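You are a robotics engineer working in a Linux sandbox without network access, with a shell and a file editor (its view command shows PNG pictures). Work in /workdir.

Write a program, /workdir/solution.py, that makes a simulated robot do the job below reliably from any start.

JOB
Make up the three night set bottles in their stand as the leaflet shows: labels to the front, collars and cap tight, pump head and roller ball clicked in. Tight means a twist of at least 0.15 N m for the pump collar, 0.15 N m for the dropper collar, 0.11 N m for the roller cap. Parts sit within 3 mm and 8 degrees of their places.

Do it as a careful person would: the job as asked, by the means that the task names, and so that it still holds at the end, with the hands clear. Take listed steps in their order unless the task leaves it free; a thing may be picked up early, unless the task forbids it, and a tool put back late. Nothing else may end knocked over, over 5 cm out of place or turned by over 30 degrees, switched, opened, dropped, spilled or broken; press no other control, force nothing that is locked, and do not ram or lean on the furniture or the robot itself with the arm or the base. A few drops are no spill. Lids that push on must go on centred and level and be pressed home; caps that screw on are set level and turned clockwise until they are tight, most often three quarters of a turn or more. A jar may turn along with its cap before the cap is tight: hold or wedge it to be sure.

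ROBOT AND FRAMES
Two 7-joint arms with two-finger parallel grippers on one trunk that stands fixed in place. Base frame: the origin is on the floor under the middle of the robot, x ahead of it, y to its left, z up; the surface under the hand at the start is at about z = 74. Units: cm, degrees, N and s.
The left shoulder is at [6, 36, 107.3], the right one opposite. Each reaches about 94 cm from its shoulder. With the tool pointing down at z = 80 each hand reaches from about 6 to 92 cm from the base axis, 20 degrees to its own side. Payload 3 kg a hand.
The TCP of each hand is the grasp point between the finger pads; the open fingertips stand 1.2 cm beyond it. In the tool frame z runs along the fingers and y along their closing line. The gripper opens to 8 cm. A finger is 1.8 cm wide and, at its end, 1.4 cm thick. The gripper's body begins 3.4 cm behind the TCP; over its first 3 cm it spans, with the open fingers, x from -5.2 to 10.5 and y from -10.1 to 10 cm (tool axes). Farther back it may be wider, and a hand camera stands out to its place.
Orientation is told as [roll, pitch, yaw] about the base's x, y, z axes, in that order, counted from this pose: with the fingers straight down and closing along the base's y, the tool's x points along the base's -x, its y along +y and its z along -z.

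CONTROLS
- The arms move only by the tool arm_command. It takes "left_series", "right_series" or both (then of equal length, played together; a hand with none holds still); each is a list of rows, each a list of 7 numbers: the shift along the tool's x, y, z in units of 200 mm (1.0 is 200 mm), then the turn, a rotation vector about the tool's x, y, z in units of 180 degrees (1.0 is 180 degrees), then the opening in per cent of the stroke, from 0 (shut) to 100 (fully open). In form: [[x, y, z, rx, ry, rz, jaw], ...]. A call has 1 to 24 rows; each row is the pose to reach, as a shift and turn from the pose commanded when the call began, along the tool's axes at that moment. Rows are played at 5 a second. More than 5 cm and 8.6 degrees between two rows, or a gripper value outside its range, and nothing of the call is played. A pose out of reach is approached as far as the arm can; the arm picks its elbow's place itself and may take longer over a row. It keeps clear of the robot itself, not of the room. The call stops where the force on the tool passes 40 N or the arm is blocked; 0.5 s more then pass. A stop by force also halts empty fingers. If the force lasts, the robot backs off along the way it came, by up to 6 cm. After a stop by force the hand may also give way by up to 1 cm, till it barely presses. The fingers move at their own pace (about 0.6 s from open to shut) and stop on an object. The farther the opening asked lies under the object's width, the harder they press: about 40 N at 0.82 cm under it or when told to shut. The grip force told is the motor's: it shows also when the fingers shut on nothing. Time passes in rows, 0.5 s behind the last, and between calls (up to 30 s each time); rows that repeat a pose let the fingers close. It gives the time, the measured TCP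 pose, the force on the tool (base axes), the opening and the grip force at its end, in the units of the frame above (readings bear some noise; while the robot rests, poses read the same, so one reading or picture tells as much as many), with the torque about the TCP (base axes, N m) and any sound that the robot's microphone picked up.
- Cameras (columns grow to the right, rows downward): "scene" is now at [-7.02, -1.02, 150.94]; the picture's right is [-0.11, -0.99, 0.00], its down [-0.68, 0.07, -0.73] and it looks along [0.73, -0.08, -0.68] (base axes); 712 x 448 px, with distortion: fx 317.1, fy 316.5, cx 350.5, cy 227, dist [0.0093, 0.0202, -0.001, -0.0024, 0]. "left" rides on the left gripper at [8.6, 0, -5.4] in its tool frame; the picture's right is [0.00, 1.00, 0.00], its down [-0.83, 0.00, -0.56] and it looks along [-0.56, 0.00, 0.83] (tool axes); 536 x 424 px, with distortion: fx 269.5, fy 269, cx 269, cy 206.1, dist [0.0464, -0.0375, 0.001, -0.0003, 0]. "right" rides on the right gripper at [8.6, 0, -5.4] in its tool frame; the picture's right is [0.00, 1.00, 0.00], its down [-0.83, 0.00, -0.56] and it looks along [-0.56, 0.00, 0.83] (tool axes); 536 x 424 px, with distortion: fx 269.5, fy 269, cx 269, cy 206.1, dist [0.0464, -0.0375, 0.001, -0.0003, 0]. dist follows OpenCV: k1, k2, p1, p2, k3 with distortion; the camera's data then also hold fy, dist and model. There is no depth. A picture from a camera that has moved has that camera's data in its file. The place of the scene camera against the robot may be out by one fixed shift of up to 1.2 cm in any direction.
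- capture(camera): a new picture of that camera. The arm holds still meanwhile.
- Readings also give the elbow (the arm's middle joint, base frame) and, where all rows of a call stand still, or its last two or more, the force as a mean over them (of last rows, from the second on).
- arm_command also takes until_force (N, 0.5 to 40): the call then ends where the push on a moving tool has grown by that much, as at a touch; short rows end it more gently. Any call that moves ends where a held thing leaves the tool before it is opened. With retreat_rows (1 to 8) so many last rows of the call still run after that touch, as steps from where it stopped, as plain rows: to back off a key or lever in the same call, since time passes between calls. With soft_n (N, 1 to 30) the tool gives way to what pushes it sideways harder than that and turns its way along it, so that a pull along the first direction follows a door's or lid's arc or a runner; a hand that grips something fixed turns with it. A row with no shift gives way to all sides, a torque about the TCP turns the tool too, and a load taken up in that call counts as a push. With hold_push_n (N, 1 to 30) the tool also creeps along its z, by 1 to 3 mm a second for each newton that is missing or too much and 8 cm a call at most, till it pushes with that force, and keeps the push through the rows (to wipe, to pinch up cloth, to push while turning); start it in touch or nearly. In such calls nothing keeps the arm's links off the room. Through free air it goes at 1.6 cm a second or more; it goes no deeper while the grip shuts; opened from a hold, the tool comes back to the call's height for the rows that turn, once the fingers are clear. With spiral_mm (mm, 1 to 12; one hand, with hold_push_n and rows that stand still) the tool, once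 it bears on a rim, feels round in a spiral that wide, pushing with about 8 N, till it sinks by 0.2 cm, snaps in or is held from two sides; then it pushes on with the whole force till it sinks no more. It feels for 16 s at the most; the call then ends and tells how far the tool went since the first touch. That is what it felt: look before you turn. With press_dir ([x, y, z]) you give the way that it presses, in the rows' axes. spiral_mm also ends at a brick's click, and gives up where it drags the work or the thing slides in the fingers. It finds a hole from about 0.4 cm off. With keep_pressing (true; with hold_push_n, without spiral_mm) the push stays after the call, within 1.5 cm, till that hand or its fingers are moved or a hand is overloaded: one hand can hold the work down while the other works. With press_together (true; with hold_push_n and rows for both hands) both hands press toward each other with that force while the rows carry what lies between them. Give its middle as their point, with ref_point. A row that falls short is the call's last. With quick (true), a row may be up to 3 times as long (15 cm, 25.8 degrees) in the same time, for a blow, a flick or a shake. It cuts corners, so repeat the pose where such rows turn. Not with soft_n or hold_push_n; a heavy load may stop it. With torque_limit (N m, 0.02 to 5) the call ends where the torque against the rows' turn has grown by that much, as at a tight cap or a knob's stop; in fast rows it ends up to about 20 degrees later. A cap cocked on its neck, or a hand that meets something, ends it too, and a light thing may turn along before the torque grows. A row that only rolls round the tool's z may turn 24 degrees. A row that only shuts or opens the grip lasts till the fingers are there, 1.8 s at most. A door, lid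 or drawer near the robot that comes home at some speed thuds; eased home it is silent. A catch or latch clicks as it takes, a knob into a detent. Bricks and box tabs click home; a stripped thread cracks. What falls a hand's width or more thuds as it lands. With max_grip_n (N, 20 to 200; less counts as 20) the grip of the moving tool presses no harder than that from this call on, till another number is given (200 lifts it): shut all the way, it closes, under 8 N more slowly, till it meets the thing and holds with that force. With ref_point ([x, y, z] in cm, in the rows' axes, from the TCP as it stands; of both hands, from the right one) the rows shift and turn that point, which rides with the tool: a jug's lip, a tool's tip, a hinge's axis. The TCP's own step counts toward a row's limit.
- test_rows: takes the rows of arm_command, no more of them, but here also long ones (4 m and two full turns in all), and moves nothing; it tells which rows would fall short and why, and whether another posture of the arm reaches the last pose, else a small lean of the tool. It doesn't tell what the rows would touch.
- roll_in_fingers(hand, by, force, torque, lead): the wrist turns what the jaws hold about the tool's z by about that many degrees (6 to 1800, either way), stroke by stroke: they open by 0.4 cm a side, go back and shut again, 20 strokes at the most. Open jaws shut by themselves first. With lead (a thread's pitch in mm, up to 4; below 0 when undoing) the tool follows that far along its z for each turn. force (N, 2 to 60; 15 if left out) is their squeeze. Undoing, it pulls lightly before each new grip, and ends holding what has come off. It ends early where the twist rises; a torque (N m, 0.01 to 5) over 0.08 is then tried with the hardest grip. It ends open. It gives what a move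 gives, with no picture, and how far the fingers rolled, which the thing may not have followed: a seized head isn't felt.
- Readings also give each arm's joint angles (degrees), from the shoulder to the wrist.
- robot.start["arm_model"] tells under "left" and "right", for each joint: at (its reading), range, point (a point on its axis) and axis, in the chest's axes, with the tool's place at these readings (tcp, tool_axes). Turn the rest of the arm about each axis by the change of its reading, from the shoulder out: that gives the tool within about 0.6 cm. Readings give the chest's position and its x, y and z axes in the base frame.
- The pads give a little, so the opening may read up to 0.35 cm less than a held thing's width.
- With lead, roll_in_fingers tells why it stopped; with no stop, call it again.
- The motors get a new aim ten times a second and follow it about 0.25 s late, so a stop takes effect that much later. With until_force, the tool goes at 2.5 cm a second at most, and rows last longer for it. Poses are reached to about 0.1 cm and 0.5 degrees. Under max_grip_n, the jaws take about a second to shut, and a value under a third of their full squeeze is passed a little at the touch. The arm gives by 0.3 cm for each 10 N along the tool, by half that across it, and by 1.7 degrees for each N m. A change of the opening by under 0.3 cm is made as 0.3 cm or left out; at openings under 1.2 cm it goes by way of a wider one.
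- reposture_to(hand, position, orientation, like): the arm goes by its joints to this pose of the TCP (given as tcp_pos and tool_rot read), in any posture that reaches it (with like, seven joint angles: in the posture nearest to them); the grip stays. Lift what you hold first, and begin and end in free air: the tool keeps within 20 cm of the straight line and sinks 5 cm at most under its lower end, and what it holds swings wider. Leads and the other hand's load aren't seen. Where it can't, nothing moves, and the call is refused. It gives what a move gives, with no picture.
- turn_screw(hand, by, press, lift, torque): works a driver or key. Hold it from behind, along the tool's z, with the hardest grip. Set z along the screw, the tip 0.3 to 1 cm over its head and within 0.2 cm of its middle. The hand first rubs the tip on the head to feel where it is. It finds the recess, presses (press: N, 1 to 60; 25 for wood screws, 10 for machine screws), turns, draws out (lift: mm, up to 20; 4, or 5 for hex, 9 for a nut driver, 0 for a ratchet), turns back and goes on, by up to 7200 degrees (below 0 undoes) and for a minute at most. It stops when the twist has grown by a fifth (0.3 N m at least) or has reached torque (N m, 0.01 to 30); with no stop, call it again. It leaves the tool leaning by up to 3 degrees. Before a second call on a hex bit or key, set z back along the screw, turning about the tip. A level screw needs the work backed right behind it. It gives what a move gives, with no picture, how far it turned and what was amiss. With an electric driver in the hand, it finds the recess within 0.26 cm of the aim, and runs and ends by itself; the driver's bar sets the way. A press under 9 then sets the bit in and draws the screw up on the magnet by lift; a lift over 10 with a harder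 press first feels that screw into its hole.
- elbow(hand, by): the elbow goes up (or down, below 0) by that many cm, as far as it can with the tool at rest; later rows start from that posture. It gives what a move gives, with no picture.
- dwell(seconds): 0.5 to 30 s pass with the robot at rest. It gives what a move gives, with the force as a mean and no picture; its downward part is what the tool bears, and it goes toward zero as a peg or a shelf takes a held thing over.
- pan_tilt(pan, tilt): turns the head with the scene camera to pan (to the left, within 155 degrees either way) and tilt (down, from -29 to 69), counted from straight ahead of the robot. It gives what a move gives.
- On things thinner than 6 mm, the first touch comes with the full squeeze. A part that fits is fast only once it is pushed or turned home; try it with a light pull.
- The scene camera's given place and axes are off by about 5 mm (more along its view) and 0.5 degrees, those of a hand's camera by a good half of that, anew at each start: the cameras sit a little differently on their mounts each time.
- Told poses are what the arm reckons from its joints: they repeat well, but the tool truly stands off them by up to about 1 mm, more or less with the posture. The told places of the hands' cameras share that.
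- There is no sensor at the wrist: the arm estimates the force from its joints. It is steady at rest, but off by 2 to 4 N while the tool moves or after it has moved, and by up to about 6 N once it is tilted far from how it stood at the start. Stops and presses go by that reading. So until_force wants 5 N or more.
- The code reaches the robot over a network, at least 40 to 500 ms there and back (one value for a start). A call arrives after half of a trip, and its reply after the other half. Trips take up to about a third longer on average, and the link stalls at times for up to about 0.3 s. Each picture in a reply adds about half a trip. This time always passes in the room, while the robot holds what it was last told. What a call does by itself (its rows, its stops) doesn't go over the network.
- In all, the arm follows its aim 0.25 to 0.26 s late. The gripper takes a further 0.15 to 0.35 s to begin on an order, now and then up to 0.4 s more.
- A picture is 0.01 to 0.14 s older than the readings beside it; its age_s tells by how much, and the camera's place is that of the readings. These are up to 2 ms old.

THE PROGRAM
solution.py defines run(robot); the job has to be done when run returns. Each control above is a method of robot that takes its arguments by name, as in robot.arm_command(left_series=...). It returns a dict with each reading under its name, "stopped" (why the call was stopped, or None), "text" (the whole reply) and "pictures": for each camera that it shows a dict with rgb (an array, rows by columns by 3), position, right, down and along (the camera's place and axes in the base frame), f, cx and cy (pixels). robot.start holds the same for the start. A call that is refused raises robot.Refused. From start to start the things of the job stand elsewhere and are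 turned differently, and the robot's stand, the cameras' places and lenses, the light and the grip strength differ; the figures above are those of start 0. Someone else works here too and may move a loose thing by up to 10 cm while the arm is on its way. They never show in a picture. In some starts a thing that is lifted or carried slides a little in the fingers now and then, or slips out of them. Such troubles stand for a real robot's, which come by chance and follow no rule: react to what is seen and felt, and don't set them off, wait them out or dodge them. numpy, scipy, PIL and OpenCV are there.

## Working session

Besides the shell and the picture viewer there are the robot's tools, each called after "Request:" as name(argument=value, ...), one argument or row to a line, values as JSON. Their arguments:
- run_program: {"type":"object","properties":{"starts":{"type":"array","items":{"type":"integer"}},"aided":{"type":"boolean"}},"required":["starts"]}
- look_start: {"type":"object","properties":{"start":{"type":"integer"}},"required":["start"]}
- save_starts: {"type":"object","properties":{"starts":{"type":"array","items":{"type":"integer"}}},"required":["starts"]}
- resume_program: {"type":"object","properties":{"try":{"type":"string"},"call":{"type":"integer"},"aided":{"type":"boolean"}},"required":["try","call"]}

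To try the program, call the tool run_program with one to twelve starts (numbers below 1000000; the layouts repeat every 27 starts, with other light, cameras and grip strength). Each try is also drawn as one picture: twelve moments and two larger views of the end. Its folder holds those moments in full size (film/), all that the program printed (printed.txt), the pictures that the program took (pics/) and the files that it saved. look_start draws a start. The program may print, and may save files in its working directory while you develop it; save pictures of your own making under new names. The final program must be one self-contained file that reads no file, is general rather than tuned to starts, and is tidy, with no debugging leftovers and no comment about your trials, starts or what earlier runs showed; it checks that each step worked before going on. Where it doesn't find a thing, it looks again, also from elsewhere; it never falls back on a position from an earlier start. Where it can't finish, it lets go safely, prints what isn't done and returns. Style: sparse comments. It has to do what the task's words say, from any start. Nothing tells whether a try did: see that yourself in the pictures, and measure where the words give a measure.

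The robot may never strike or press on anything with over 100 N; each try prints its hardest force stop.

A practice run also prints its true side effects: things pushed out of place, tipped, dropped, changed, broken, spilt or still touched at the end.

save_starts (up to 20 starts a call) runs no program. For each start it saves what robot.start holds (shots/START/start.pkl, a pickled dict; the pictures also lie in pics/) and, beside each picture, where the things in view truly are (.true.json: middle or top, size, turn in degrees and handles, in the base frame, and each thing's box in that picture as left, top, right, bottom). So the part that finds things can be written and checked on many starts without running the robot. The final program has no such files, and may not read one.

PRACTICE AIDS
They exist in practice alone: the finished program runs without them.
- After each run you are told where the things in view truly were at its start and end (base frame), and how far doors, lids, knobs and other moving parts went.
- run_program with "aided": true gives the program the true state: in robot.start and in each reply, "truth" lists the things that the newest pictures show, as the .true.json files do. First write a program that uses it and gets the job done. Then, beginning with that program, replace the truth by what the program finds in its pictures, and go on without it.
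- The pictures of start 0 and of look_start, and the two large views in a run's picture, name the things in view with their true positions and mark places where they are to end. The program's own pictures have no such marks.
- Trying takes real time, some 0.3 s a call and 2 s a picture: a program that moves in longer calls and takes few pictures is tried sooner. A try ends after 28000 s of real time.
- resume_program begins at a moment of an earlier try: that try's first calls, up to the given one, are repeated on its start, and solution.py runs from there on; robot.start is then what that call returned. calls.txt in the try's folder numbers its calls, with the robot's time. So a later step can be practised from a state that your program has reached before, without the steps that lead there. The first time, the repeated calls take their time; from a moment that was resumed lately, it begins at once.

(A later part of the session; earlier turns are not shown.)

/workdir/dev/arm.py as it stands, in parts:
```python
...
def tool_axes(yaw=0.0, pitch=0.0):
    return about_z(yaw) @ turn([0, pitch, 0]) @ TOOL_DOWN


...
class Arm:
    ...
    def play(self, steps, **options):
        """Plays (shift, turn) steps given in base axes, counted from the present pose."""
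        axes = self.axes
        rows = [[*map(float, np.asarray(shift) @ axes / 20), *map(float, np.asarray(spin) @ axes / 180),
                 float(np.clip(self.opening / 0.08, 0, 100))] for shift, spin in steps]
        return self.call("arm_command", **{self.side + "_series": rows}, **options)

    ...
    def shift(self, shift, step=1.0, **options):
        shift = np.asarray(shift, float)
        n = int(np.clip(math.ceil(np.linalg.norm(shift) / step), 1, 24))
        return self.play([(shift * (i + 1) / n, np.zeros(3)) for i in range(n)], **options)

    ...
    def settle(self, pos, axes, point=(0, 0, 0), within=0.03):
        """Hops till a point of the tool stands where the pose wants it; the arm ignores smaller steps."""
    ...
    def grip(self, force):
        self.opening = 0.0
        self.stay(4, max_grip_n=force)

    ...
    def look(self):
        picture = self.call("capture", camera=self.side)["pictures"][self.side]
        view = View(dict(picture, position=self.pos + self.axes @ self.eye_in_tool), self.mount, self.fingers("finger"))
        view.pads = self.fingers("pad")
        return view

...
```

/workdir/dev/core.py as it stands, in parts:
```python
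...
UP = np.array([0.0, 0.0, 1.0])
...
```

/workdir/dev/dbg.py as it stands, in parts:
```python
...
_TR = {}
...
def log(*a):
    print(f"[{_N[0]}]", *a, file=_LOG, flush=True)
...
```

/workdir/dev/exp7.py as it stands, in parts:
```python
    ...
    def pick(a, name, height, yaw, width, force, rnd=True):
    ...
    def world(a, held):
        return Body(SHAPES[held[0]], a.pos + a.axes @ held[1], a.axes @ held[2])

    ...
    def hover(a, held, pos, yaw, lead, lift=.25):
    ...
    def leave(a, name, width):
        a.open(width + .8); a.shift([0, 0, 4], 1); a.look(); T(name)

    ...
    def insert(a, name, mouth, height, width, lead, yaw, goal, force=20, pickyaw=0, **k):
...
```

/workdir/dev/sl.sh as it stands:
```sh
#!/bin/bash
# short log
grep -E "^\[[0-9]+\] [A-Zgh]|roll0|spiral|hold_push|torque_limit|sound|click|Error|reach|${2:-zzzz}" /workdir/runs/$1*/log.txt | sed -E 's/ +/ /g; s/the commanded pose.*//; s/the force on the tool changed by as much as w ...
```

```bash
cd /workdir/dev; ./sl.sh 028 | cut -c1-220
```

```text
[6] PLAY lot (6.82, 0.15) tcp 0.11 depth 6.80 mouth 0.036 foot 0.005 F 1.2 tilt 0 0 0.66
[8] PLAY lot (6.82, 0.27) tcp 0.31 depth 6.79 mouth 0.307 foot -0.011 F 2.1 tilt 0 2 0.63
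[11] PLAY lot (6.82, -0.15) tcp -0.20 depth 6.81 mouth -0.286 foot 0.041 F 1.0 tilt 0 2 0.63
[13] PLAY lot (6.82, -0.27) tcp -0.21 depth 6.81 mouth -0.292 foot 0.057 F 0.9 tilt 0 2 0.65
[17] PLAY lot (6.7, 0.15) tcp 0.21 depth 6.70 mouth 0.090 foot 0.028 F 2.6 tilt 0 0 0.64
[19] PLAY lot (6.7, 0.27) tcp 0.25 depth 6.65 mouth 0.139 foot 0.025 F 0.0 tilt 0 0 0.67
[22] PLAY lot (6.7, -0.15) tcp -0.17 depth 6.65 mouth -0.146 foot 0.016 F 2.6 tilt 0 1 0.64
[24] PLAY lot (6.7, -0.27) tcp -0.23 depth 6.73 mouth -0.288 foot 0.025 F 0.5 tilt 0 2 0.64
[28] PLAY lot (6.55, 0.15) tcp 0.11 depth 6.56 mouth 0.004 foot 0.003 F 2.2 tilt 0 0 0.64
[30] PLAY lot (6.55, 0.27) tcp 0.26 depth 6.51 mouth 0.078 foot 0.004 F 0.9 tilt 0 0 0.67
[33] PLAY lot (6.55, -0.15) tcp -0.14 depth 6.57 mouth -0.180 foot 0.024 F 0.5 tilt 0 1 0.65
[35] PLAY lot (6.55, -0.27) tcp -0.26 depth 6.56 mouth -0.317 foot 0.023 F 0.6 tilt 0 2 0.63
[39] PLAY lot (6.3, 0.15) tcp 0.16 depth 6.30 mouth 0.060 foot 0.026 F 1.2 tilt 0 0 0.68
[41] PLAY lot (6.3, 0.27) tcp 0.26 depth 6.25 mouth 0.121 foot 0.029 F 1.0 tilt 0 1 0.65
[44] PLAY lot (6.3, -0.15) tcp -0.14 depth 6.32 mouth 0.058 foot 0.021 F 0.3 tilt 0 0 0.64
[46] PLAY lot (6.3, -0.27) tcp -0.28 depth 6.27 mouth -0.115 foot 0.019 F 1.7 tilt 0 1 0.66
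[50] PLAY lot (5.9, 0.15) tcp 0.22 depth 5.94 mouth 0.011 foot 0.018 F 1.2 tilt 0 0 0.66
[52] PLAY lot (5.9, 0.27) tcp 0.19 depth 5.88 mouth 0.004 foot 0.005 F 2.6 tilt 0 0 0.63
[55] PLAY lot (5.9, -0.15) tcp -0.18 depth 5.88 mouth -0.005 foot 0.008 F 3.0 tilt 0 0 0.67
[57] PLAY lot (5.9, -0.27) tcp -0.30 depth 5.89 mouth -0.175 foot 0.014 F 1.2 tilt 0 1 0.65
[61] PLAY lot (5.5, 0.15) tcp 0.14 depth 5.46 mouth -0.011 foot 0.012 F 2.1 tilt 0 0 0.65
[63] PLAY lot (5.5, 0.27) tcp 0.28 depth 5.48 mouth 0.055 foot 0.014 F 1.5 tilt 0 0 0.57
[66] PLAY lot (5.5, -0.15) tcp -0.13 depth 5.46 mouth -0.033 foot 0.022 F 0.8 tilt 0 0 0.63
[68] PLAY lot (5.5, -0.27) tcp -0.31 depth 5.55 mouth -0.186 foot 0.035 F 0.4 tilt 0 1 0.64
[72] PLAY lot (1.7, 0.47) tcp 0.47 depth 1.74 mouth 0.001 foot 0.022 F 1.9 tilt 0 0 0.61
[75] PLAY lot (1.7, -0.47) tcp -0.44 depth 1.67 mouth 0.008 foot 0.013 F 2.9 tilt 0 0 0.63
[79] PLAY lot (1.85, 0.47) tcp 0.53 depth 1.82 mouth 0.002 foot -0.002 F 0.5 tilt 0 0 0.66
[82] PLAY lot (1.85, -0.47) tcp -0.46 depth 1.68 mouth -0.002 foot -0.011 F 4.3 tilt 0 0 0.59
[86] PLAY lot (2.0, 0.47) tcp 0.50 depth 2.02 mouth 0.009 foot 0.010 F 0.5 tilt 0 0 0.71
[89] PLAY lot (2.0, -0.47) tcp -0.45 depth 2.04 mouth -0.067 foot -0.006 F 1.4 tilt 0 1 0.59
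[94] PLAY lot (2.6, 0.35) tcp 0.30 depth 2.55 mouth 0.034 foot 0.032 F 2.0 tilt 0 0 0.53
[96] PLAY lot (2.6, 0.45) tcp 0.43 depth 2.63 mouth 0.047 foot 0.030 F 0.6 tilt 0 0 0.56
[98] PLAY lot (2.6, 0.55) tcp 0.58 depth 2.55 mouth 0.234 foot 0.022 F -0.5 tilt 0 1 0.55
[101] PLAY lot (2.6, -0.35) tcp -0.31 depth 2.66 mouth 0.044 foot 0.045 F 1.0 tilt 0 0 0.47
[103] PLAY lot (2.6, -0.45) tcp -0.46 depth 2.57 mouth -0.046 foot 0.046 F 1.2 tilt 0 1 0.47
[105] PLAY lot (2.6, -0.55) tcp -0.56 depth 2.62 mouth -0.186 foot 0.049 F 2.9 tilt 0 1 0.49
[110] PLAY lot (2.6, 0.35) tcp 0.39 depth 2.59 mouth -0.042 foot -0.014 F 1.8 tilt 0 0 0.55
[112] PLAY lot (2.6, 0.45) tcp 0.38 depth 2.59 mouth -0.025 foot -0.019 F 1.7 tilt 0 0 0.54
[114] PLAY lot (2.6, 0.55) tcp 0.55 depth 2.57 mouth 0.148 foot -0.015 F 1.5 tilt 0 1 0.47
[117] PLAY lot (2.6, -0.35) tcp -0.34 depth 2.59 mouth -0.160 foot -0.009 F 1.2 tilt 0 1 0.5
[119] PLAY lot (2.6, -0.45) tcp -0.49 depth 2.63 mouth -0.355 foot -0.004 F 2.6 tilt 0 3 0.53
[121] PLAY lot (2.6, -0.55) tcp -0.52 depth 2.61 mouth -0.348 foot 0.014 F 2.2 tilt 0 2 0.51
[134] PLAY ser (0.8, 0.35) tcp 0.38 depth 0.83 mouth -0.030 foot 0.002 F 2.7 tilt 0 0 0.68
[136] PLAY ser (0.8, 0.5) tcp 0.50 depth 0.79 mouth 0.085 foot -0.006 F 1.2 tilt 0 1 0.62
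[139] PLAY ser (0.8, -0.35) tcp -0.32 depth 0.78 mouth 0.022 foot -0.019 F 0.2 tilt 0 0 0.63
[141] PLAY ser (0.8, -0.5) tcp -0.46 depth 0.81 mouth -0.054 foot -0.002 F -1.4 tilt 0 1 0.64
[145] PLAY ser (2.2, 0.35) tcp 0.40 depth 2.25 mouth -0.004 foot 0.006 F -0.7 tilt 0 0 0.66
[147] PLAY ser (2.2, 0.5) tcp 0.52 depth 2.16 mouth 0.151 foot -0.018 F 1.2 tilt 0 1 0.62
[150] PLAY ser (2.2, -0.35) tcp -0.37 depth 2.21 mouth 0.036 foot -0.015 F -0.5 tilt 0 0 0.65
[152] PLAY ser (2.2, -0.5) tcp -0.50 depth 2.17 mouth -0.088 foot -0.011 F 0.3 tilt 0 1 0.56
[156] PLAY ser (3, 0.35) tcp 0.38 depth 2.96 mouth 0.041 foot -0.000 F 1.0 tilt 0 0 0.66
[158] PLAY ser (3, 0.5) tcp 0.46 depth 3.04 mouth 0.059 foot -0.003 F 0.1 tilt 0 0 0.62
[161] PLAY ser (3, -0.35) tcp -0.37 depth 2.95 mouth 0.056 foot -0.001 F 0.4 tilt 0 0 0.65
[163] PLAY ser (3, -0.5) tcp -0.51 depth 3.02 mouth -0.097 foot -0.004 F 1.0 tilt 0 1 0.64
[167] PLAY ser (4.4, 0.35) tcp 0.37 depth 4.34 mouth 0.074 foot 0.004 F 2.0 tilt 1 0 0.55
[169] PLAY ser (4.4, 0.5) tcp 0.49 depth 4.41 mouth 0.088 foot -0.005 F 1.7 tilt 1 0 0.61
[172] PLAY ser (4.4, -0.35) tcp -0.33 depth 4.39 mouth 0.043 foot 0.003 F 1.2 tilt 1 0 0.63
[174] PLAY ser (4.4, -0.5) tcp -0.49 depth 4.45 mouth -0.139 foot 0.009 F 0.6 tilt 1 2 0.56
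[178] PLAY ser (6, 0.1) tcp 0.12 depth 5.99 mouth 0.134 foot 0.006 F 2.2 tilt 0 0 0.65
[180] PLAY ser (6, 0.2) tcp 0.17 depth 6.01 mouth 0.185 foot -0.004 F 0.6 tilt 0 1 0.64
[183] PLAY ser (6, -0.1) tcp -0.11 depth 6.04 mouth -0.030 foot 0.004 F -0.1 tilt 0 1 0.61
[185] PLAY ser (6, -0.2) tcp -0.23 depth 6.02 mouth -0.150 foot -0.001 F 3.0 tilt 0 2 0.6
[189] PLAY ser (7.3, 0.1) tcp 0.12 depth 7.35 mouth 0.146 foot -0.008 F 1.6 tilt 0 0 0.6
[191] PLAY ser (7.3, 0.2) tcp 0.24 depth 7.25 mouth 0.277 foot -0.012 F 1.2 tilt 0 1 0.62
[194] PLAY ser (7.3, -0.1) tcp -0.15 depth 7.26 mouth -0.070 foot -0.010 F 2.0 tilt 0 1 0.63
[196] PLAY ser (7.3, -0.2) tcp -0.22 depth 7.30 mouth -0.150 foot 0.002 F 1.3 tilt 0 2 0.61
```

```bash
cd /workdir/dev; cat head5.py > exp7.py; cat >> exp7.py <<'E'
    a = L; sy = stand[a].yaw + 90; mouth = stand[a].world((-6.4, 0, 10.82)); a.opening = 0
    leave(a, "pump stem", 1.2)
    held = insert(a, "pump collar", mouth + UP * 3.5, 1.6, 3.2, 0, sy + 80, mouth[2] - .4, force=60)
    def TT(): a.look(); log("STATE", *[(n[:9], _TR[n]["centre"], _TR[n]["foot_top_z"], _TR[n]["yaw"], _TR[n]["tilt"]) for n in ("pump collar", "pump stem", "lotion bottle")])
    a.play([(np.array([-.22, .06, -1.3]) * (i + 1) / 12, np.zeros(3)) for i in range(12)]); TT()
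    for k in range(5):
        a.play([(np.zeros(3), UP * -5 * (i + 1)) for i in range(6)]); TT()
    a.play([(np.array([.22, -.06, 1.2]) * (i + 1) / 6, np.zeros(3)) for i in range(6)]); TT()
E
./build.sh core.py shapes.py arm.py calib.py dbg.py exp7.py
```

```text
(no output)
```

Request:
resume_program(
  try="011_start3",
  call=128,
  aided=true,
)

```text
start 3: the program ran to its end; ended at 265 s after 39 calls; force stops 0; side effects: lotion collar is still touched; picture: runs/029_start3/film.png
truly, at the start (base frame, cm): bottle stand middle [72.9, 4.2, 75.4], turned -94.0 degrees; lotion bottle middle [76.0, 34.5, 79.4], turned -76.0 degrees; serum bottle middle [77.2, -14.7, 78.4], turned -104.0 degrees; eye gel bottle middle [76.0, 24.0, 78.0], turned -102.0 degrees; pump stem middle [76.5, 41.0, 79.8], turned -90.0 degrees; dropper pipette middle [79.5, -31.5, 79.2], turned -84.0 degrees; pump collar middle [69.0, 37.0, 75.3], turned -90.0 degrees; pump head middle [69.2, 27.8, 75.3], turned -20.0 degrees; dropper collar middle [70.6, -18.9, 75.3], turned -84.0 degrees; roller ball middle [72.6, -32.3, 75.7], turned -84.0 degrees; roller cap middle [75.2, -24.5, 76.0], turned -84.0 degrees; left serum tray middle [73.0, 31.5, 78.2], turned -90.0 degrees; right serum tray middle [75.0, -22.5, 77.3], turned -84.0 degrees
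truly, at the end (base frame, cm): bottle stand middle [72.9, 4.2, 75.4], turned -95.0 degrees; lotion bottle middle [73.4, 10.7, 79.8], turned -95.0 degrees; serum bottle middle [72.9, 4.2, 78.8], turned -94.0 degrees; eye gel bottle middle [72.5, -1.8, 78.4], turned -94.0 degrees; pump stem middle [73.6, 10.8, 83.1], turned -96.0 degrees; dropper pipette middle [79.5, -31.5, 79.2], turned -84.0 degrees; pump collar middle [73.5, 10.8, 85.4], turned -179.0 degrees; pump head middle [69.2, 27.8, 75.3], turned -20.0 degrees; dropper collar middle [70.6, -18.9, 75.3], turned -84.0 degrees; roller ball middle [72.6, -32.3, 75.7], turned -84.0 degrees; roller cap middle [75.2, -24.5, 76.0], turned -84.0 degrees; left serum tray middle [73.0, 31.5, 78.2], turned -90.0 degrees; night set leaflet middle [105.0, 15.0, 87.3], turned -88.0 degrees; right serum tray middle [75.0, -22.5, 77.3], turned -84.0 degrees
```

```bash
cd /workdir/dev; grep -v capture ../runs/029*/log.txt | tail -20 | cut -c1-260
```

```text
[22] TRUE pump collar [73.4, 10.6, 85.4] [84.4, 86.3] -29.0 0 {}
[23]   249s l arm_2 {'hold_push_n': 8, 'spiral_mm': 3} p[73.56 10.68 86.29] r[-0.2, 0.4, 74.9] F[-4.3, -3.0, 10.0] Tz-0.11 g3.05/29.2 the left tool went since the first touch: [0.08, 0.13, 0.01]
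[23] SPIRAL pump collar left 0.27
[24]   250s l arm_7 {'until_force': 6} p[73.62 10.8  86.33] r[-0.2, 0.3, 75.9] F[-0.7, -3.2, 1.7] Tz0.0 g3.05/29.1 stopped in row 5 (left hand): the force on the tool changed by as much as was asked; the commanded pose now lies on the row's line, as far along 
[24] DOWN pump collar left 0.31
[25] TRUE pump collar [73.6, 10.8, 85.4] [84.5, 86.3] -29.0 1 {}
[26]   253s l arm_12  p[73.48 10.77 86.25] r[-0.7, 0.3, 75.9] F[-2.5, -4.3, 22.5] Tz0.04 g3.05/29.5
[27] STATE ('pump coll', [73.5, 10.7, 85.3], [84.4, 86.2], -29.0, 1) ('pump stem', [73.6, 10.7, 83.1], [77.8, 88.3], -73.0, 1) ('lotion bo', [73.5, 10.7, 79.8], [74.8, 84.8], -95.0, 1)
[28]   255s l arm_6  p[73.47 10.74 86.24] r[-0.9, 0.2, 45.9] F[-2.2, -1.9, 23.7] Tz-0.01 g3.05/29.0
[29] STATE ('pump coll', [73.5, 10.7, 85.3], [84.4, 86.2], -59.0, 1) ('pump stem', [73.6, 10.7, 83.1], [77.8, 88.3], -77.0, 1) ('lotion bo', [73.4, 10.7, 79.8], [74.8, 84.8], -95.0, 0)
[30]   257s l arm_6  p[73.51 10.72 86.22] r[-0.6, 0.4, 16.0] F[-3.4, -2.2, 22.4] Tz0.1 g3.05/29.4
[31] STATE ('pump coll', [73.5, 10.7, 85.3], [84.4, 86.2], -89.0, 0) ('pump stem', [73.6, 10.7, 83.1], [77.9, 88.3], -82.0, 0) ('lotion bo', [73.5, 10.6, 79.8], [74.8, 84.8], -95.0, 0)
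[32]   259s l arm_6  p[73.5  10.68 86.22] r[-0.5, 0.2, -13.9] F[-2.7, -2.1, 19.6] Tz-0.07 g3.05/29.3
[33] STATE ('pump coll', [73.5, 10.7, 85.3], [84.4, 86.2], -119.0, 0) ('pump stem', [73.6, 10.6, 83.1], [77.9, 88.3], -83.0, 0) ('lotion bo', [73.4, 10.6, 79.8], [74.8, 84.8], -96.0, 0)
[34]   261s l arm_6  p[73.51 10.7  86.22] r[-0.8, 0.2, -44.0] F[-5.0, -3.3, 22.4] Tz0.06 g3.05/29.1
[35] STATE ('pump coll', [73.5, 10.7, 85.3], [84.4, 86.2], -149.0, 0) ('pump stem', [73.6, 10.7, 83.1], [77.9, 88.3], -86.0, 0) ('lotion bo', [73.4, 10.6, 79.8], [74.8, 84.8], -96.0, 1)
[36]   263s l arm_6  p[73.51 10.7  86.21] r[-0.8, 0.2, -74.2] F[-3.8, -0.5, 24.7] Tz-0.07 g3.05/29.6
[37] STATE ('pump coll', [73.5, 10.7, 85.3], [84.4, 86.2], -179.0, 0) ('pump stem', [73.5, 10.7, 83.0], [77.8, 88.3], -96.0, 0) ('lotion bo', [73.4, 10.6, 79.8], [74.8, 84.8], -96.0, 0)
[38]   265s l arm_6  p[73.52 10.79 86.28] r[-1.3, 0.6, -74.3] F[-1.6, -2.0, 4.3] Tz-0.13 g3.05/29.1
[39] STATE ('pump coll', [73.5, 10.8, 85.4], [84.4, 86.3], -179.0, 1) ('pump stem', [73.6, 10.8, 83.1], [77.9, 88.3], -96.0, 0) ('lotion bo', [73.4, 10.7, 79.8], [74.8, 84.9], -95.0, 1)
```

```bash
cd /workdir/dev; cat head5.py > exp7.py; cat >> exp7.py <<'E'
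    a = L; sy = stand[a].yaw + 90; mouth = stand[a].world((-6.4, 0, 10.82)); a.opening = 0
    leave(a, "pump stem", 1.2)
    held = pick(a, "pump collar", 1.5, 0, 3.2, 100)
    w = world(a, held); held = hover(a, held, mouth + UP * 3.5, w.yaw + sy + 80 - a.yaw, np.zeros(3))
    a.shift([0, 0, -3.2], .3); a.shift([0, 0, -1.5], .1, until_force=6)
    def TT(): a.look(); log("STATE", *[(n[:9], _TR[n]["centre"], _TR[n]["foot_top_z"], _TR[n]["yaw"], _TR[n]["tilt"]) for n in ("pump collar", "pump stem", "lotion bottle")])
    TT()
    a.play([(np.array([-.25, .07, -1.4]) * (i + 1) / 12, np.zeros(3)) for i in range(12)]); TT()
    for _ in range(6):
        if a.force[2] > 32: break
        a.shift(np.array([-.25, .07, -1.4]) * .15, .1)
    TT()
    for k in range(12):
        r = a.play([(np.zeros(3), UP * -5 * (i + 1)) for i in range(4)]); TT()
        if r["stopped"]: break
E
./build.sh core.py shapes.py arm.py calib.py dbg.py exp7.py
```

```text
(no output)
```

Request:
resume_program(
  try="011_start3",
  call=128,
  aided=true,
)

```text
start 3: the program ran to its end; ended at 257 s after 53 calls; force stops 0; side effects: lotion collar is still touched; picture: runs/030_start3/film.png
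truly, at the start (base frame, cm): bottle stand middle [72.9, 4.2, 75.4], turned -94.0 degrees; lotion bottle middle [76.0, 34.5, 79.4], turned -76.0 degrees; serum bottle middle [77.2, -14.7, 78.4], turned -104.0 degrees; eye gel bottle middle [76.0, 24.0, 78.0], turned -102.0 degrees; pump stem middle [76.5, 41.0, 79.8], turned -90.0 degrees; dropper pipette middle [79.5, -31.5, 79.2], turned -84.0 degrees; pump collar middle [69.0, 37.0, 75.3], turned -90.0 degrees; pump head middle [69.2, 27.8, 75.3], turned -20.0 degrees; dropper collar middle [70.6, -18.9, 75.3], turned -84.0 degrees; roller ball middle [72.6, -32.3, 75.7], turned -84.0 degrees; roller cap middle [75.2, -24.5, 76.0], turned -84.0 degrees; left serum tray middle [73.0, 31.5, 78.2], turned -90.0 degrees; right serum tray middle [75.0, -22.5, 77.3], turned -84.0 degrees
truly, at the end (base frame, cm): bottle stand middle [72.9, 4.2, 75.4], turned -95.0 degrees; lotion bottle middle [73.4, 10.6, 79.8], turned -96.0 degrees; serum bottle middle [72.9, 4.2, 78.8], turned -94.0 degrees; eye gel bottle middle [72.5, -1.8, 78.4], turned -94.0 degrees; pump stem middle [73.5, 10.6, 83.0], turned -99.0 degrees; dropper pipette middle [79.5, -31.5, 79.2], turned -84.0 degrees; pump collar middle [73.4, 10.6, 85.3], turned 98.0 degrees; pump head middle [69.2, 27.8, 75.3], turned -20.0 degrees; dropper collar middle [70.6, -18.9, 75.3], turned -84.0 degrees; roller ball middle [72.6, -32.3, 75.7], turned -84.0 degrees; roller cap middle [75.2, -24.5, 76.0], turned -84.0 degrees; left serum tray middle [73.0, 31.5, 78.2], turned -90.0 degrees; night set leaflet middle [105.0, 15.0, 87.3], turned -88.0 degrees; right serum tray middle [75.0, -22.5, 77.3], turned -84.0 degrees
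```

```bash
cd /workdir/dev; grep -v capture ../runs/030*/log.txt | tail -34 | sed -E "s/\('pump coll', /C/; s/\('pump stem', /S/; s/\('lotion bo', /B/" | cut -c1-200
```

```text
[20] hover miss [0.014 0.003 0.213]
[21]   229s l arm_11  p[73.44 10.55 87.  ] r[-0.4, -0.3, 75.8] F[-0.6, -0.3, 6.6] Tz-0.09 g3.1/31.1
[22]   233s l arm_15 {'until_force': 6} p[73.39 10.56 85.97] r[-0.3, -0.4, 75.8] F[-2.4, -1.5, 3.3] Tz-0.08 g3.1/30.9 stopped in row 15 (left hand): the force on the tool changed by as much as was ask
[23] STATE C[73.4, 10.5, 85.4], [84.5, 86.3], -22.0, 0) S[73.5, 10.5, 83.1], [77.9, 88.3], -76.0, 1) B[73.4, 10.5, 79.8], [74.8, 84.8], -95.0, 0)
[24]   236s l arm_12  p[73.38 10.58 85.89] r[-0.7, -0.5, 75.9] F[-2.1, 0.9, 25.5] Tz0.11 g3.1/30.8
[25] STATE C[73.4, 10.5, 85.3], [84.4, 86.2], -23.0, 1) S[73.5, 10.5, 83.1], [77.8, 88.3], -76.0, 1) B[73.4, 10.5, 79.8], [74.8, 84.8], -95.0, 0)
[26]   237s l arm_3  p[73.4  10.57 85.88] r[-0.8, -0.5, 75.9] F[-2.7, 1.3, 28.8] Tz0.11 g3.1/30.9
[27]   238s l arm_3  p[73.37 10.57 85.88] r[-0.9, -0.5, 75.9] F[-1.7, 1.5, 31.3] Tz0.11 g3.1/31.0
[28]   239s l arm_3  p[73.38 10.59 85.87] r[-1.0, -0.4, 75.8] F[-2.3, 0.6, 34.4] Tz0.1 g3.1/30.4
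[29] STATE C[73.4, 10.5, 85.3], [84.4, 86.2], -23.0, 1) S[73.5, 10.5, 83.0], [77.8, 88.3], -76.0, 1) B[73.4, 10.5, 79.8], [74.8, 84.8], -95.0, 0)
[30]   241s l arm_4  p[73.43 10.61 85.86] r[-1.0, -0.4, 56.2] F[-3.6, -0.4, 33.4] Tz0.11 g3.1/30.9
[31] STATE C[73.4, 10.6, 85.3], [84.4, 86.2], -42.0, 1) S[73.5, 10.6, 83.0], [77.8, 88.3], -77.0, 1) B[73.4, 10.6, 79.8], [74.8, 84.8], -95.0, 0)
[32]   242s l arm_4  p[73.45 10.63 85.86] r[-0.9, -0.3, 36.0] F[-3.3, 3.1, 33.2] Tz0.11 g3.1/31.3
[33] STATE C[73.4, 10.6, 85.3], [84.4, 86.2], -62.0, 1) S[73.5, 10.6, 83.0], [77.8, 88.3], -79.0, 1) B[73.4, 10.6, 79.8], [74.8, 84.8], -96.0, 0)
[34]   244s l arm_4  p[73.43 10.62 85.86] r[-0.8, -0.7, 16.2] F[-1.8, 1.7, 30.1] Tz0.13 g3.1/31.5
[35] STATE C[73.4, 10.6, 85.3], [84.4, 86.2], -82.0, 1) S[73.5, 10.6, 83.0], [77.8, 88.3], -81.0, 1) B[73.4, 10.6, 79.8], [74.8, 84.8], -96.0, 0)
[36]   245s l arm_4  p[73.43 10.63 85.85] r[-0.8, -0.8, -4.0] F[-0.3, 1.9, 31.8] Tz0.18 g3.1/30.9
[37] STATE C[73.4, 10.6, 85.3], [84.4, 86.2], -102.0, 1) S[73.5, 10.6, 83.0], [77.8, 88.3], -83.0, 1) B[73.4, 10.6, 79.8], [74.8, 84.8], -96.0, 0)
[38]   247s l arm_4  p[73.46 10.64 85.85] r[-0.7, -0.9, -23.6] F[0.2, 3.4, 30.6] Tz0.09 g3.1/30.5
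[39] STATE C[73.4, 10.6, 85.3], [84.4, 86.2], -122.0, 1) S[73.5, 10.6, 83.0], [77.8, 88.3], -83.0, 1) B[73.4, 10.6, 79.8], [74.8, 84.8], -96.0, 0)
[40]   248s l arm_4  p[73.45 10.6  85.82] r[-1.1, -0.9, -43.7] F[-1.2, 1.0, 32.6] Tz0.03 g3.1/31.4
[41] STATE C[73.4, 10.6, 85.3], [84.4, 86.2], -142.0, 1) S[73.5, 10.6, 83.0], [77.8, 88.3], -84.0, 1) B[73.4, 10.6, 79.8], [74.8, 84.8], -96.0, 0)
[42]   250s l arm_4  p[73.44 10.6  85.81] r[-1.0, -0.9, -63.9] F[-0.3, 1.2, 31.6] Tz0.01 g3.1/31.5
[43] STATE C[73.4, 10.6, 85.3], [84.4, 86.2], -162.0, 1) S[73.5, 10.6, 83.0], [77.8, 88.3], -85.0, 1) B[73.4, 10.6, 79.8], [74.8, 84.8], -96.0, 0)
[44]   251s l arm_4  p[73.42 10.58 85.81] r[-1.1, -0.7, -84.0] F[-0.4, 0.1, 29.6] Tz-0.02 g3.1/31.2
[45] STATE C[73.4, 10.6, 85.3], [84.4, 86.2], 178.0, 1) S[73.5, 10.6, 83.0], [77.8, 88.3], -86.0, 1) B[73.4, 10.6, 79.8], [74.8, 84.8], -96.0, 0)
[46]   252s l arm_4  p[73.46 10.55 85.8 ] r[-1.3, -0.8, -103.8] F[-2.9, -1.9, 30.9] Tz0.13 g3.1/31.3
[47] STATE C[73.4, 10.6, 85.3], [84.4, 86.2], 158.0, 0) S[73.5, 10.6, 83.0], [77.8, 88.3], -86.0, 0) B[73.4, 10.6, 79.8], [74.8, 84.8], -96.0, 0)
[48]   254s l arm_4  p[73.42 10.59 85.79] r[-1.3, -0.7, -123.8] F[-1.8, -1.2, 31.4] Tz-0.04 g3.1/31.3
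[49] STATE C[73.4, 10.6, 85.3], [84.4, 86.2], 138.0, 0) S[73.5, 10.6, 83.0], [77.8, 88.2], -97.0, 0) B[73.4, 10.6, 79.8], [74.8, 84.8], -96.0, 0)
[50]   255s l arm_4  p[73.42 10.59 85.78] r[-1.3, -0.6, -143.7] F[-2.1, 1.9, 33.5] Tz0.07 g3.1/31.5
[51] STATE C[73.4, 10.6, 85.3], [84.4, 86.2], 118.0, 0) S[73.5, 10.6, 83.0], [77.8, 88.2], -98.0, 0) B[73.4, 10.6, 79.8], [74.8, 84.8], -96.0, 0)
[52]   257s l arm_4  p[73.41 10.58 85.78] r[-1.5, -0.7, -164.0] F[-2.0, 1.9, 31.9] Tz0.12 g3.1/31.2
[53] STATE C[73.4, 10.6, 85.3], [84.4, 86.2], 98.0, 0) S[73.5, 10.6, 83.0], [77.8, 88.2], -99.0, 0) B[73.4, 10.6, 79.8], [74.8, 84.8], -96.0, 0)
```

```bash
cd /workdir/dev; cat head5.py > exp7.py; cat >> exp7.py <<'E'
    a = L; sy = stand[a].yaw + 90; a.opening = 0
    a.shift([0, 0, .5]); a.settle(np.array([73.42, 10.55, 87.6]), a.axes); a.grip(100)
    A = tool_axes(sy); C = np.array([73.42, 10.55, 0]); D = np.array([-.17, .05, -1.0])
    def TT(): a.look(); log("STATE", *[(n[:9], _TR[n]["centre"], _TR[n]["foot_top_z"], _TR[n]["yaw"], _TR[n]["tilt"]) for n in ("pump stem", "lotion bottle")])
    for d in (1.8, 2.4, 3.0, 3.6):
        a.settle(C + UP * (a.pos[2] + .3), A)
        a.shift([0, 0, -1.0], .1, until_force=5)
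        a.shift(D * 1.7, .2)
        a.play([(D * d, UP * -6)]); TT()
        if _TR["pump stem"]["foot_top_z"][0] < 77.2: break
        a.shift([0, 0, .3])
    leave(a, "pump stem", 1.2)
E
./build.sh core.py shapes.py arm.py calib.py dbg.py exp7.py
```

```text
(no output)
```

Request:
resume_program(
  try="011_start3",
  call=128,
  aided=true,
)

```text
start 3: the program ran to its end; ended at 249 s after 42 calls; force stops 4, the hardest at 63 N; side effects: none; picture: runs/031_start3/film.png
truly, at the start (base frame, cm): bottle stand middle [72.9, 4.2, 75.4], turned -94.0 degrees; lotion bottle middle [76.0, 34.5, 79.4], turned -76.0 degrees; serum bottle middle [77.2, -14.7, 78.4], turned -104.0 degrees; eye gel bottle middle [76.0, 24.0, 78.0], turned -102.0 degrees; pump stem middle [76.5, 41.0, 79.8], turned -90.0 degrees; dropper pipette middle [79.5, -31.5, 79.2], turned -84.0 degrees; pump collar middle [69.0, 37.0, 75.3], turned -90.0 degrees; pump head middle [69.2, 27.8, 75.3], turned -20.0 degrees; dropper collar middle [70.6, -18.9, 75.3], turned -84.0 degrees; roller ball middle [72.6, -32.3, 75.7], turned -84.0 degrees; roller cap middle [75.2, -24.5, 76.0], turned -84.0 degrees; left serum tray middle [73.0, 31.5, 78.2], turned -90.0 degrees; right serum tray middle [75.0, -22.5, 77.3], turned -84.0 degrees
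truly, at the end (base frame, cm): bottle stand middle [72.9, 4.2, 75.4], turned -94.0 degrees; lotion bottle middle [73.4, 10.5, 79.8], turned -94.0 degrees; serum bottle middle [72.9, 4.2, 78.8], turned -94.0 degrees; eye gel bottle middle [72.5, -1.8, 78.4], turned -94.0 degrees; pump stem middle [73.5, 10.5, 83.1], turned -77.0 degrees; dropper pipette middle [79.5, -31.5, 79.2], turned -84.0 degrees; pump collar middle [69.0, 37.0, 75.3], turned -90.0 degrees; pump head middle [69.2, 27.8, 75.3], turned -20.0 degrees; dropper collar middle [70.6, -18.9, 75.3], turned -84.0 degrees; roller ball middle [72.6, -32.3, 75.7], turned -84.0 degrees; roller cap middle [75.2, -24.5, 76.0], turned -84.0 degrees; left serum tray middle [73.0, 31.5, 78.2], turned -90.0 degrees; night set leaflet middle [105.0, 15.0, 87.3], turned -88.0 degrees; right serum tray middle [75.0, -22.5, 77.3], turned -84.0 degrees
```

```bash
cd /workdir/dev; grep -v capture ../runs/031*/log.txt | grep -v arm_2 | tail -34 | sed -E "s/\('pump coll', /C/; s/\('pump stem', /S/; s/\('lotion bo', /B/" | cut -c1-280
```

```text
[1]   200s l arm_1  p[73.44 10.51 87.73] r[0.0, 0.1, -4.4] F[-1.4, 0.2, 1.1] Tz0.05 g1.08/18.3
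[3]   202s l arm_4 {'max_grip_n': 100} p[73.45 10.54 87.62] r[0.0, 0.1, -4.4] F[-0.4, -0.7, 0.8] Tz-0.08 g1.08/31.8
[7]   208s l arm_10 {'until_force': 5} p[73.48 10.54 87.24] r[0.0, 0.1, -4.4] F[-0.2, -0.5, 3.3] Tz0.01 g1.08/31.5 stopped in row 10 (left hand): the force on the tool changed by as much as was asked; the commanded pose now lies on the row's line, as far along as the tool got
[8]   210s l arm_9  p[73.47 10.54 87.19] r[-0.1, -0.7, -4.3] F[-1.6, 0.8, 26.2] Tz0.08 g1.08/32.5
[9]   211s l arm_1  p[73.55 10.53 87.18] r[-0.4, -1.1, -7.5] F[-3.1, 0.8, 6.3] Tz-0.02 g1.08/31.5 stops so far: 1, the hardest at 48 N stopped in row 1 (left hand): the force on the tool passed its limit at 48 N (the readings are from after the stop); the commanded pose is now th
[10] STATE S[73.6, 10.5, 83.1], [77.9, 88.3], -78.0, 1) B[73.4, 10.5, 79.8], [74.8, 84.8], -95.0, 1)
[11]   212s l arm_1  p[73.54 10.54 87.23] r[-0.4, -1.1, -7.5] F[-1.2, -0.5, 0.5] Tz-0.03 g1.08/32.2 stops so far: 1, the hardest at 48 N
[17]   219s l arm_10 {'until_force': 5} p[73.49 10.54 87.16] r[-0.1, 0.1, -4.3] F[-1.8, 1.3, 2.1] Tz-0.15 g1.08/32.6 stops so far: 1, the hardest at 48 N stopped in row 7 (left hand): the force on the tool changed by as much as was asked; the commanded pose now lies on the row's 
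[18]   221s l arm_9  p[73.49 10.55 87.13] r[-0.3, -0.6, -4.3] F[-1.7, 1.4, 27.5] Tz0.01 g1.08/31.6 stops so far: 1, the hardest at 48 N
[19]   222s l arm_1  p[73.54 10.54 87.18] r[0.0, -1.2, -7.0] F[-0.2, -0.3, 7.2] Tz0.01 g1.08/31.8 stops so far: 2, the hardest at 52 N stopped in row 1 (left hand): the force on the tool passed its limit at 52 N (the readings are from after the stop); the commanded pose is now th
[20] STATE S[73.6, 10.5, 83.1], [77.9, 88.3], -77.0, 1) B[73.5, 10.5, 79.8], [74.8, 84.8], -95.0, 1)
[21]   224s l arm_1  p[73.54 10.54 87.38] r[-0.1, -1.2, -7.0] F[0.4, -0.9, 0.5] Tz-0.05 g1.08/32.5 stops so far: 2, the hardest at 52 N
[26]   230s l arm_10 {'until_force': 5} p[73.45 10.56 87.19] r[0.1, 0.2, -4.2] F[-0.1, 1.0, 3.4] Tz-0.14 g1.08/32.1 stops so far: 2, the hardest at 52 N stopped in row 8 (left hand): the force on the tool changed by as much as was asked; the commanded pose now lies on the row's l
[27]   233s l arm_9  p[73.44 10.54 87.15] r[-0.2, -0.7, -4.2] F[-2.1, 1.9, 29.2] Tz-0.01 g1.08/32.1 stops so far: 2, the hardest at 52 N
[28]   234s l arm_1  p[73.61 10.57 87.24] r[-0.1, -1.5, -5.8] F[-0.7, -0.3, 3.9] Tz-0.05 g1.08/31.5 stops so far: 3, the hardest at 63 N stopped in row 1 (left hand): the force on the tool passed its limit at 63 N (the readings are from after the stop); the commanded pose is now 
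[29] STATE S[73.6, 10.5, 83.1], [77.9, 88.3], -76.0, 1) B[73.5, 10.5, 79.8], [74.8, 84.8], -94.0, 1)
[30]   235s l arm_1  p[73.54 10.57 87.36] r[-0.1, -1.4, -5.8] F[-2.0, 0.1, 0.2] Tz0.09 g1.08/31.8 stops so far: 3, the hardest at 63 N
[35]   242s l arm_10 {'until_force': 5} p[73.44 10.55 87.16] r[-0.2, 0.3, -4.4] F[-0.7, -1.1, 3.5] Tz-0.08 g1.08/32.0 stops so far: 3, the hardest at 63 N stopped in row 9 (left hand): the force on the tool changed by as much as was asked; the commanded pose now lies on the row's
[36]   244s l arm_9  p[73.46 10.53 87.11] r[-0.3, -0.4, -4.4] F[-2.9, 0.4, 25.2] Tz0.02 g1.08/31.8 stops so far: 3, the hardest at 63 N
[37]   245s l arm_1  p[73.51 10.55 87.17] r[-0.1, -1.2, -6.5] F[-1.5, -1.7, 7.6] Tz-0.25 g1.08/31.7 stops so far: 4, the hardest at 63 N stopped in row 1 (left hand): the force on the tool passed its limit at 60 N (the readings are from after the stop); the commanded pose is now 
[38] STATE S[73.6, 10.5, 83.1], [77.9, 88.3], -77.0, 1) B[73.4, 10.5, 79.8], [74.8, 84.8], -94.0, 1)
[39]   246s l arm_1  p[73.54 10.58 87.22] r[-0.1, -1.2, -6.5] F[-0.3, -2.1, 2.4] Tz-0.24 g1.08/31.7 stops so far: 4, the hardest at 63 N
[40]   248s l arm_3  p[73.55 10.55 87.34] r[-0.1, -1.2, -6.5] F[-1.8, -2.1, 2.8] Tz-0.18 g1.97/0.2 stops so far: 4, the hardest at 63 N
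[41]   249s l arm_4  p[73.55 10.56 91.28] r[-0.1, -1.2, -6.5] F[-0.6, -0.5, 0.4] Tz-0.23 g1.97/0.0 stops so far: 4, the hardest at 63 N
[42] TRUE pump stem [73.5, 10.5, 83.1] [77.9, 88.4] -77.0 2 {}
```

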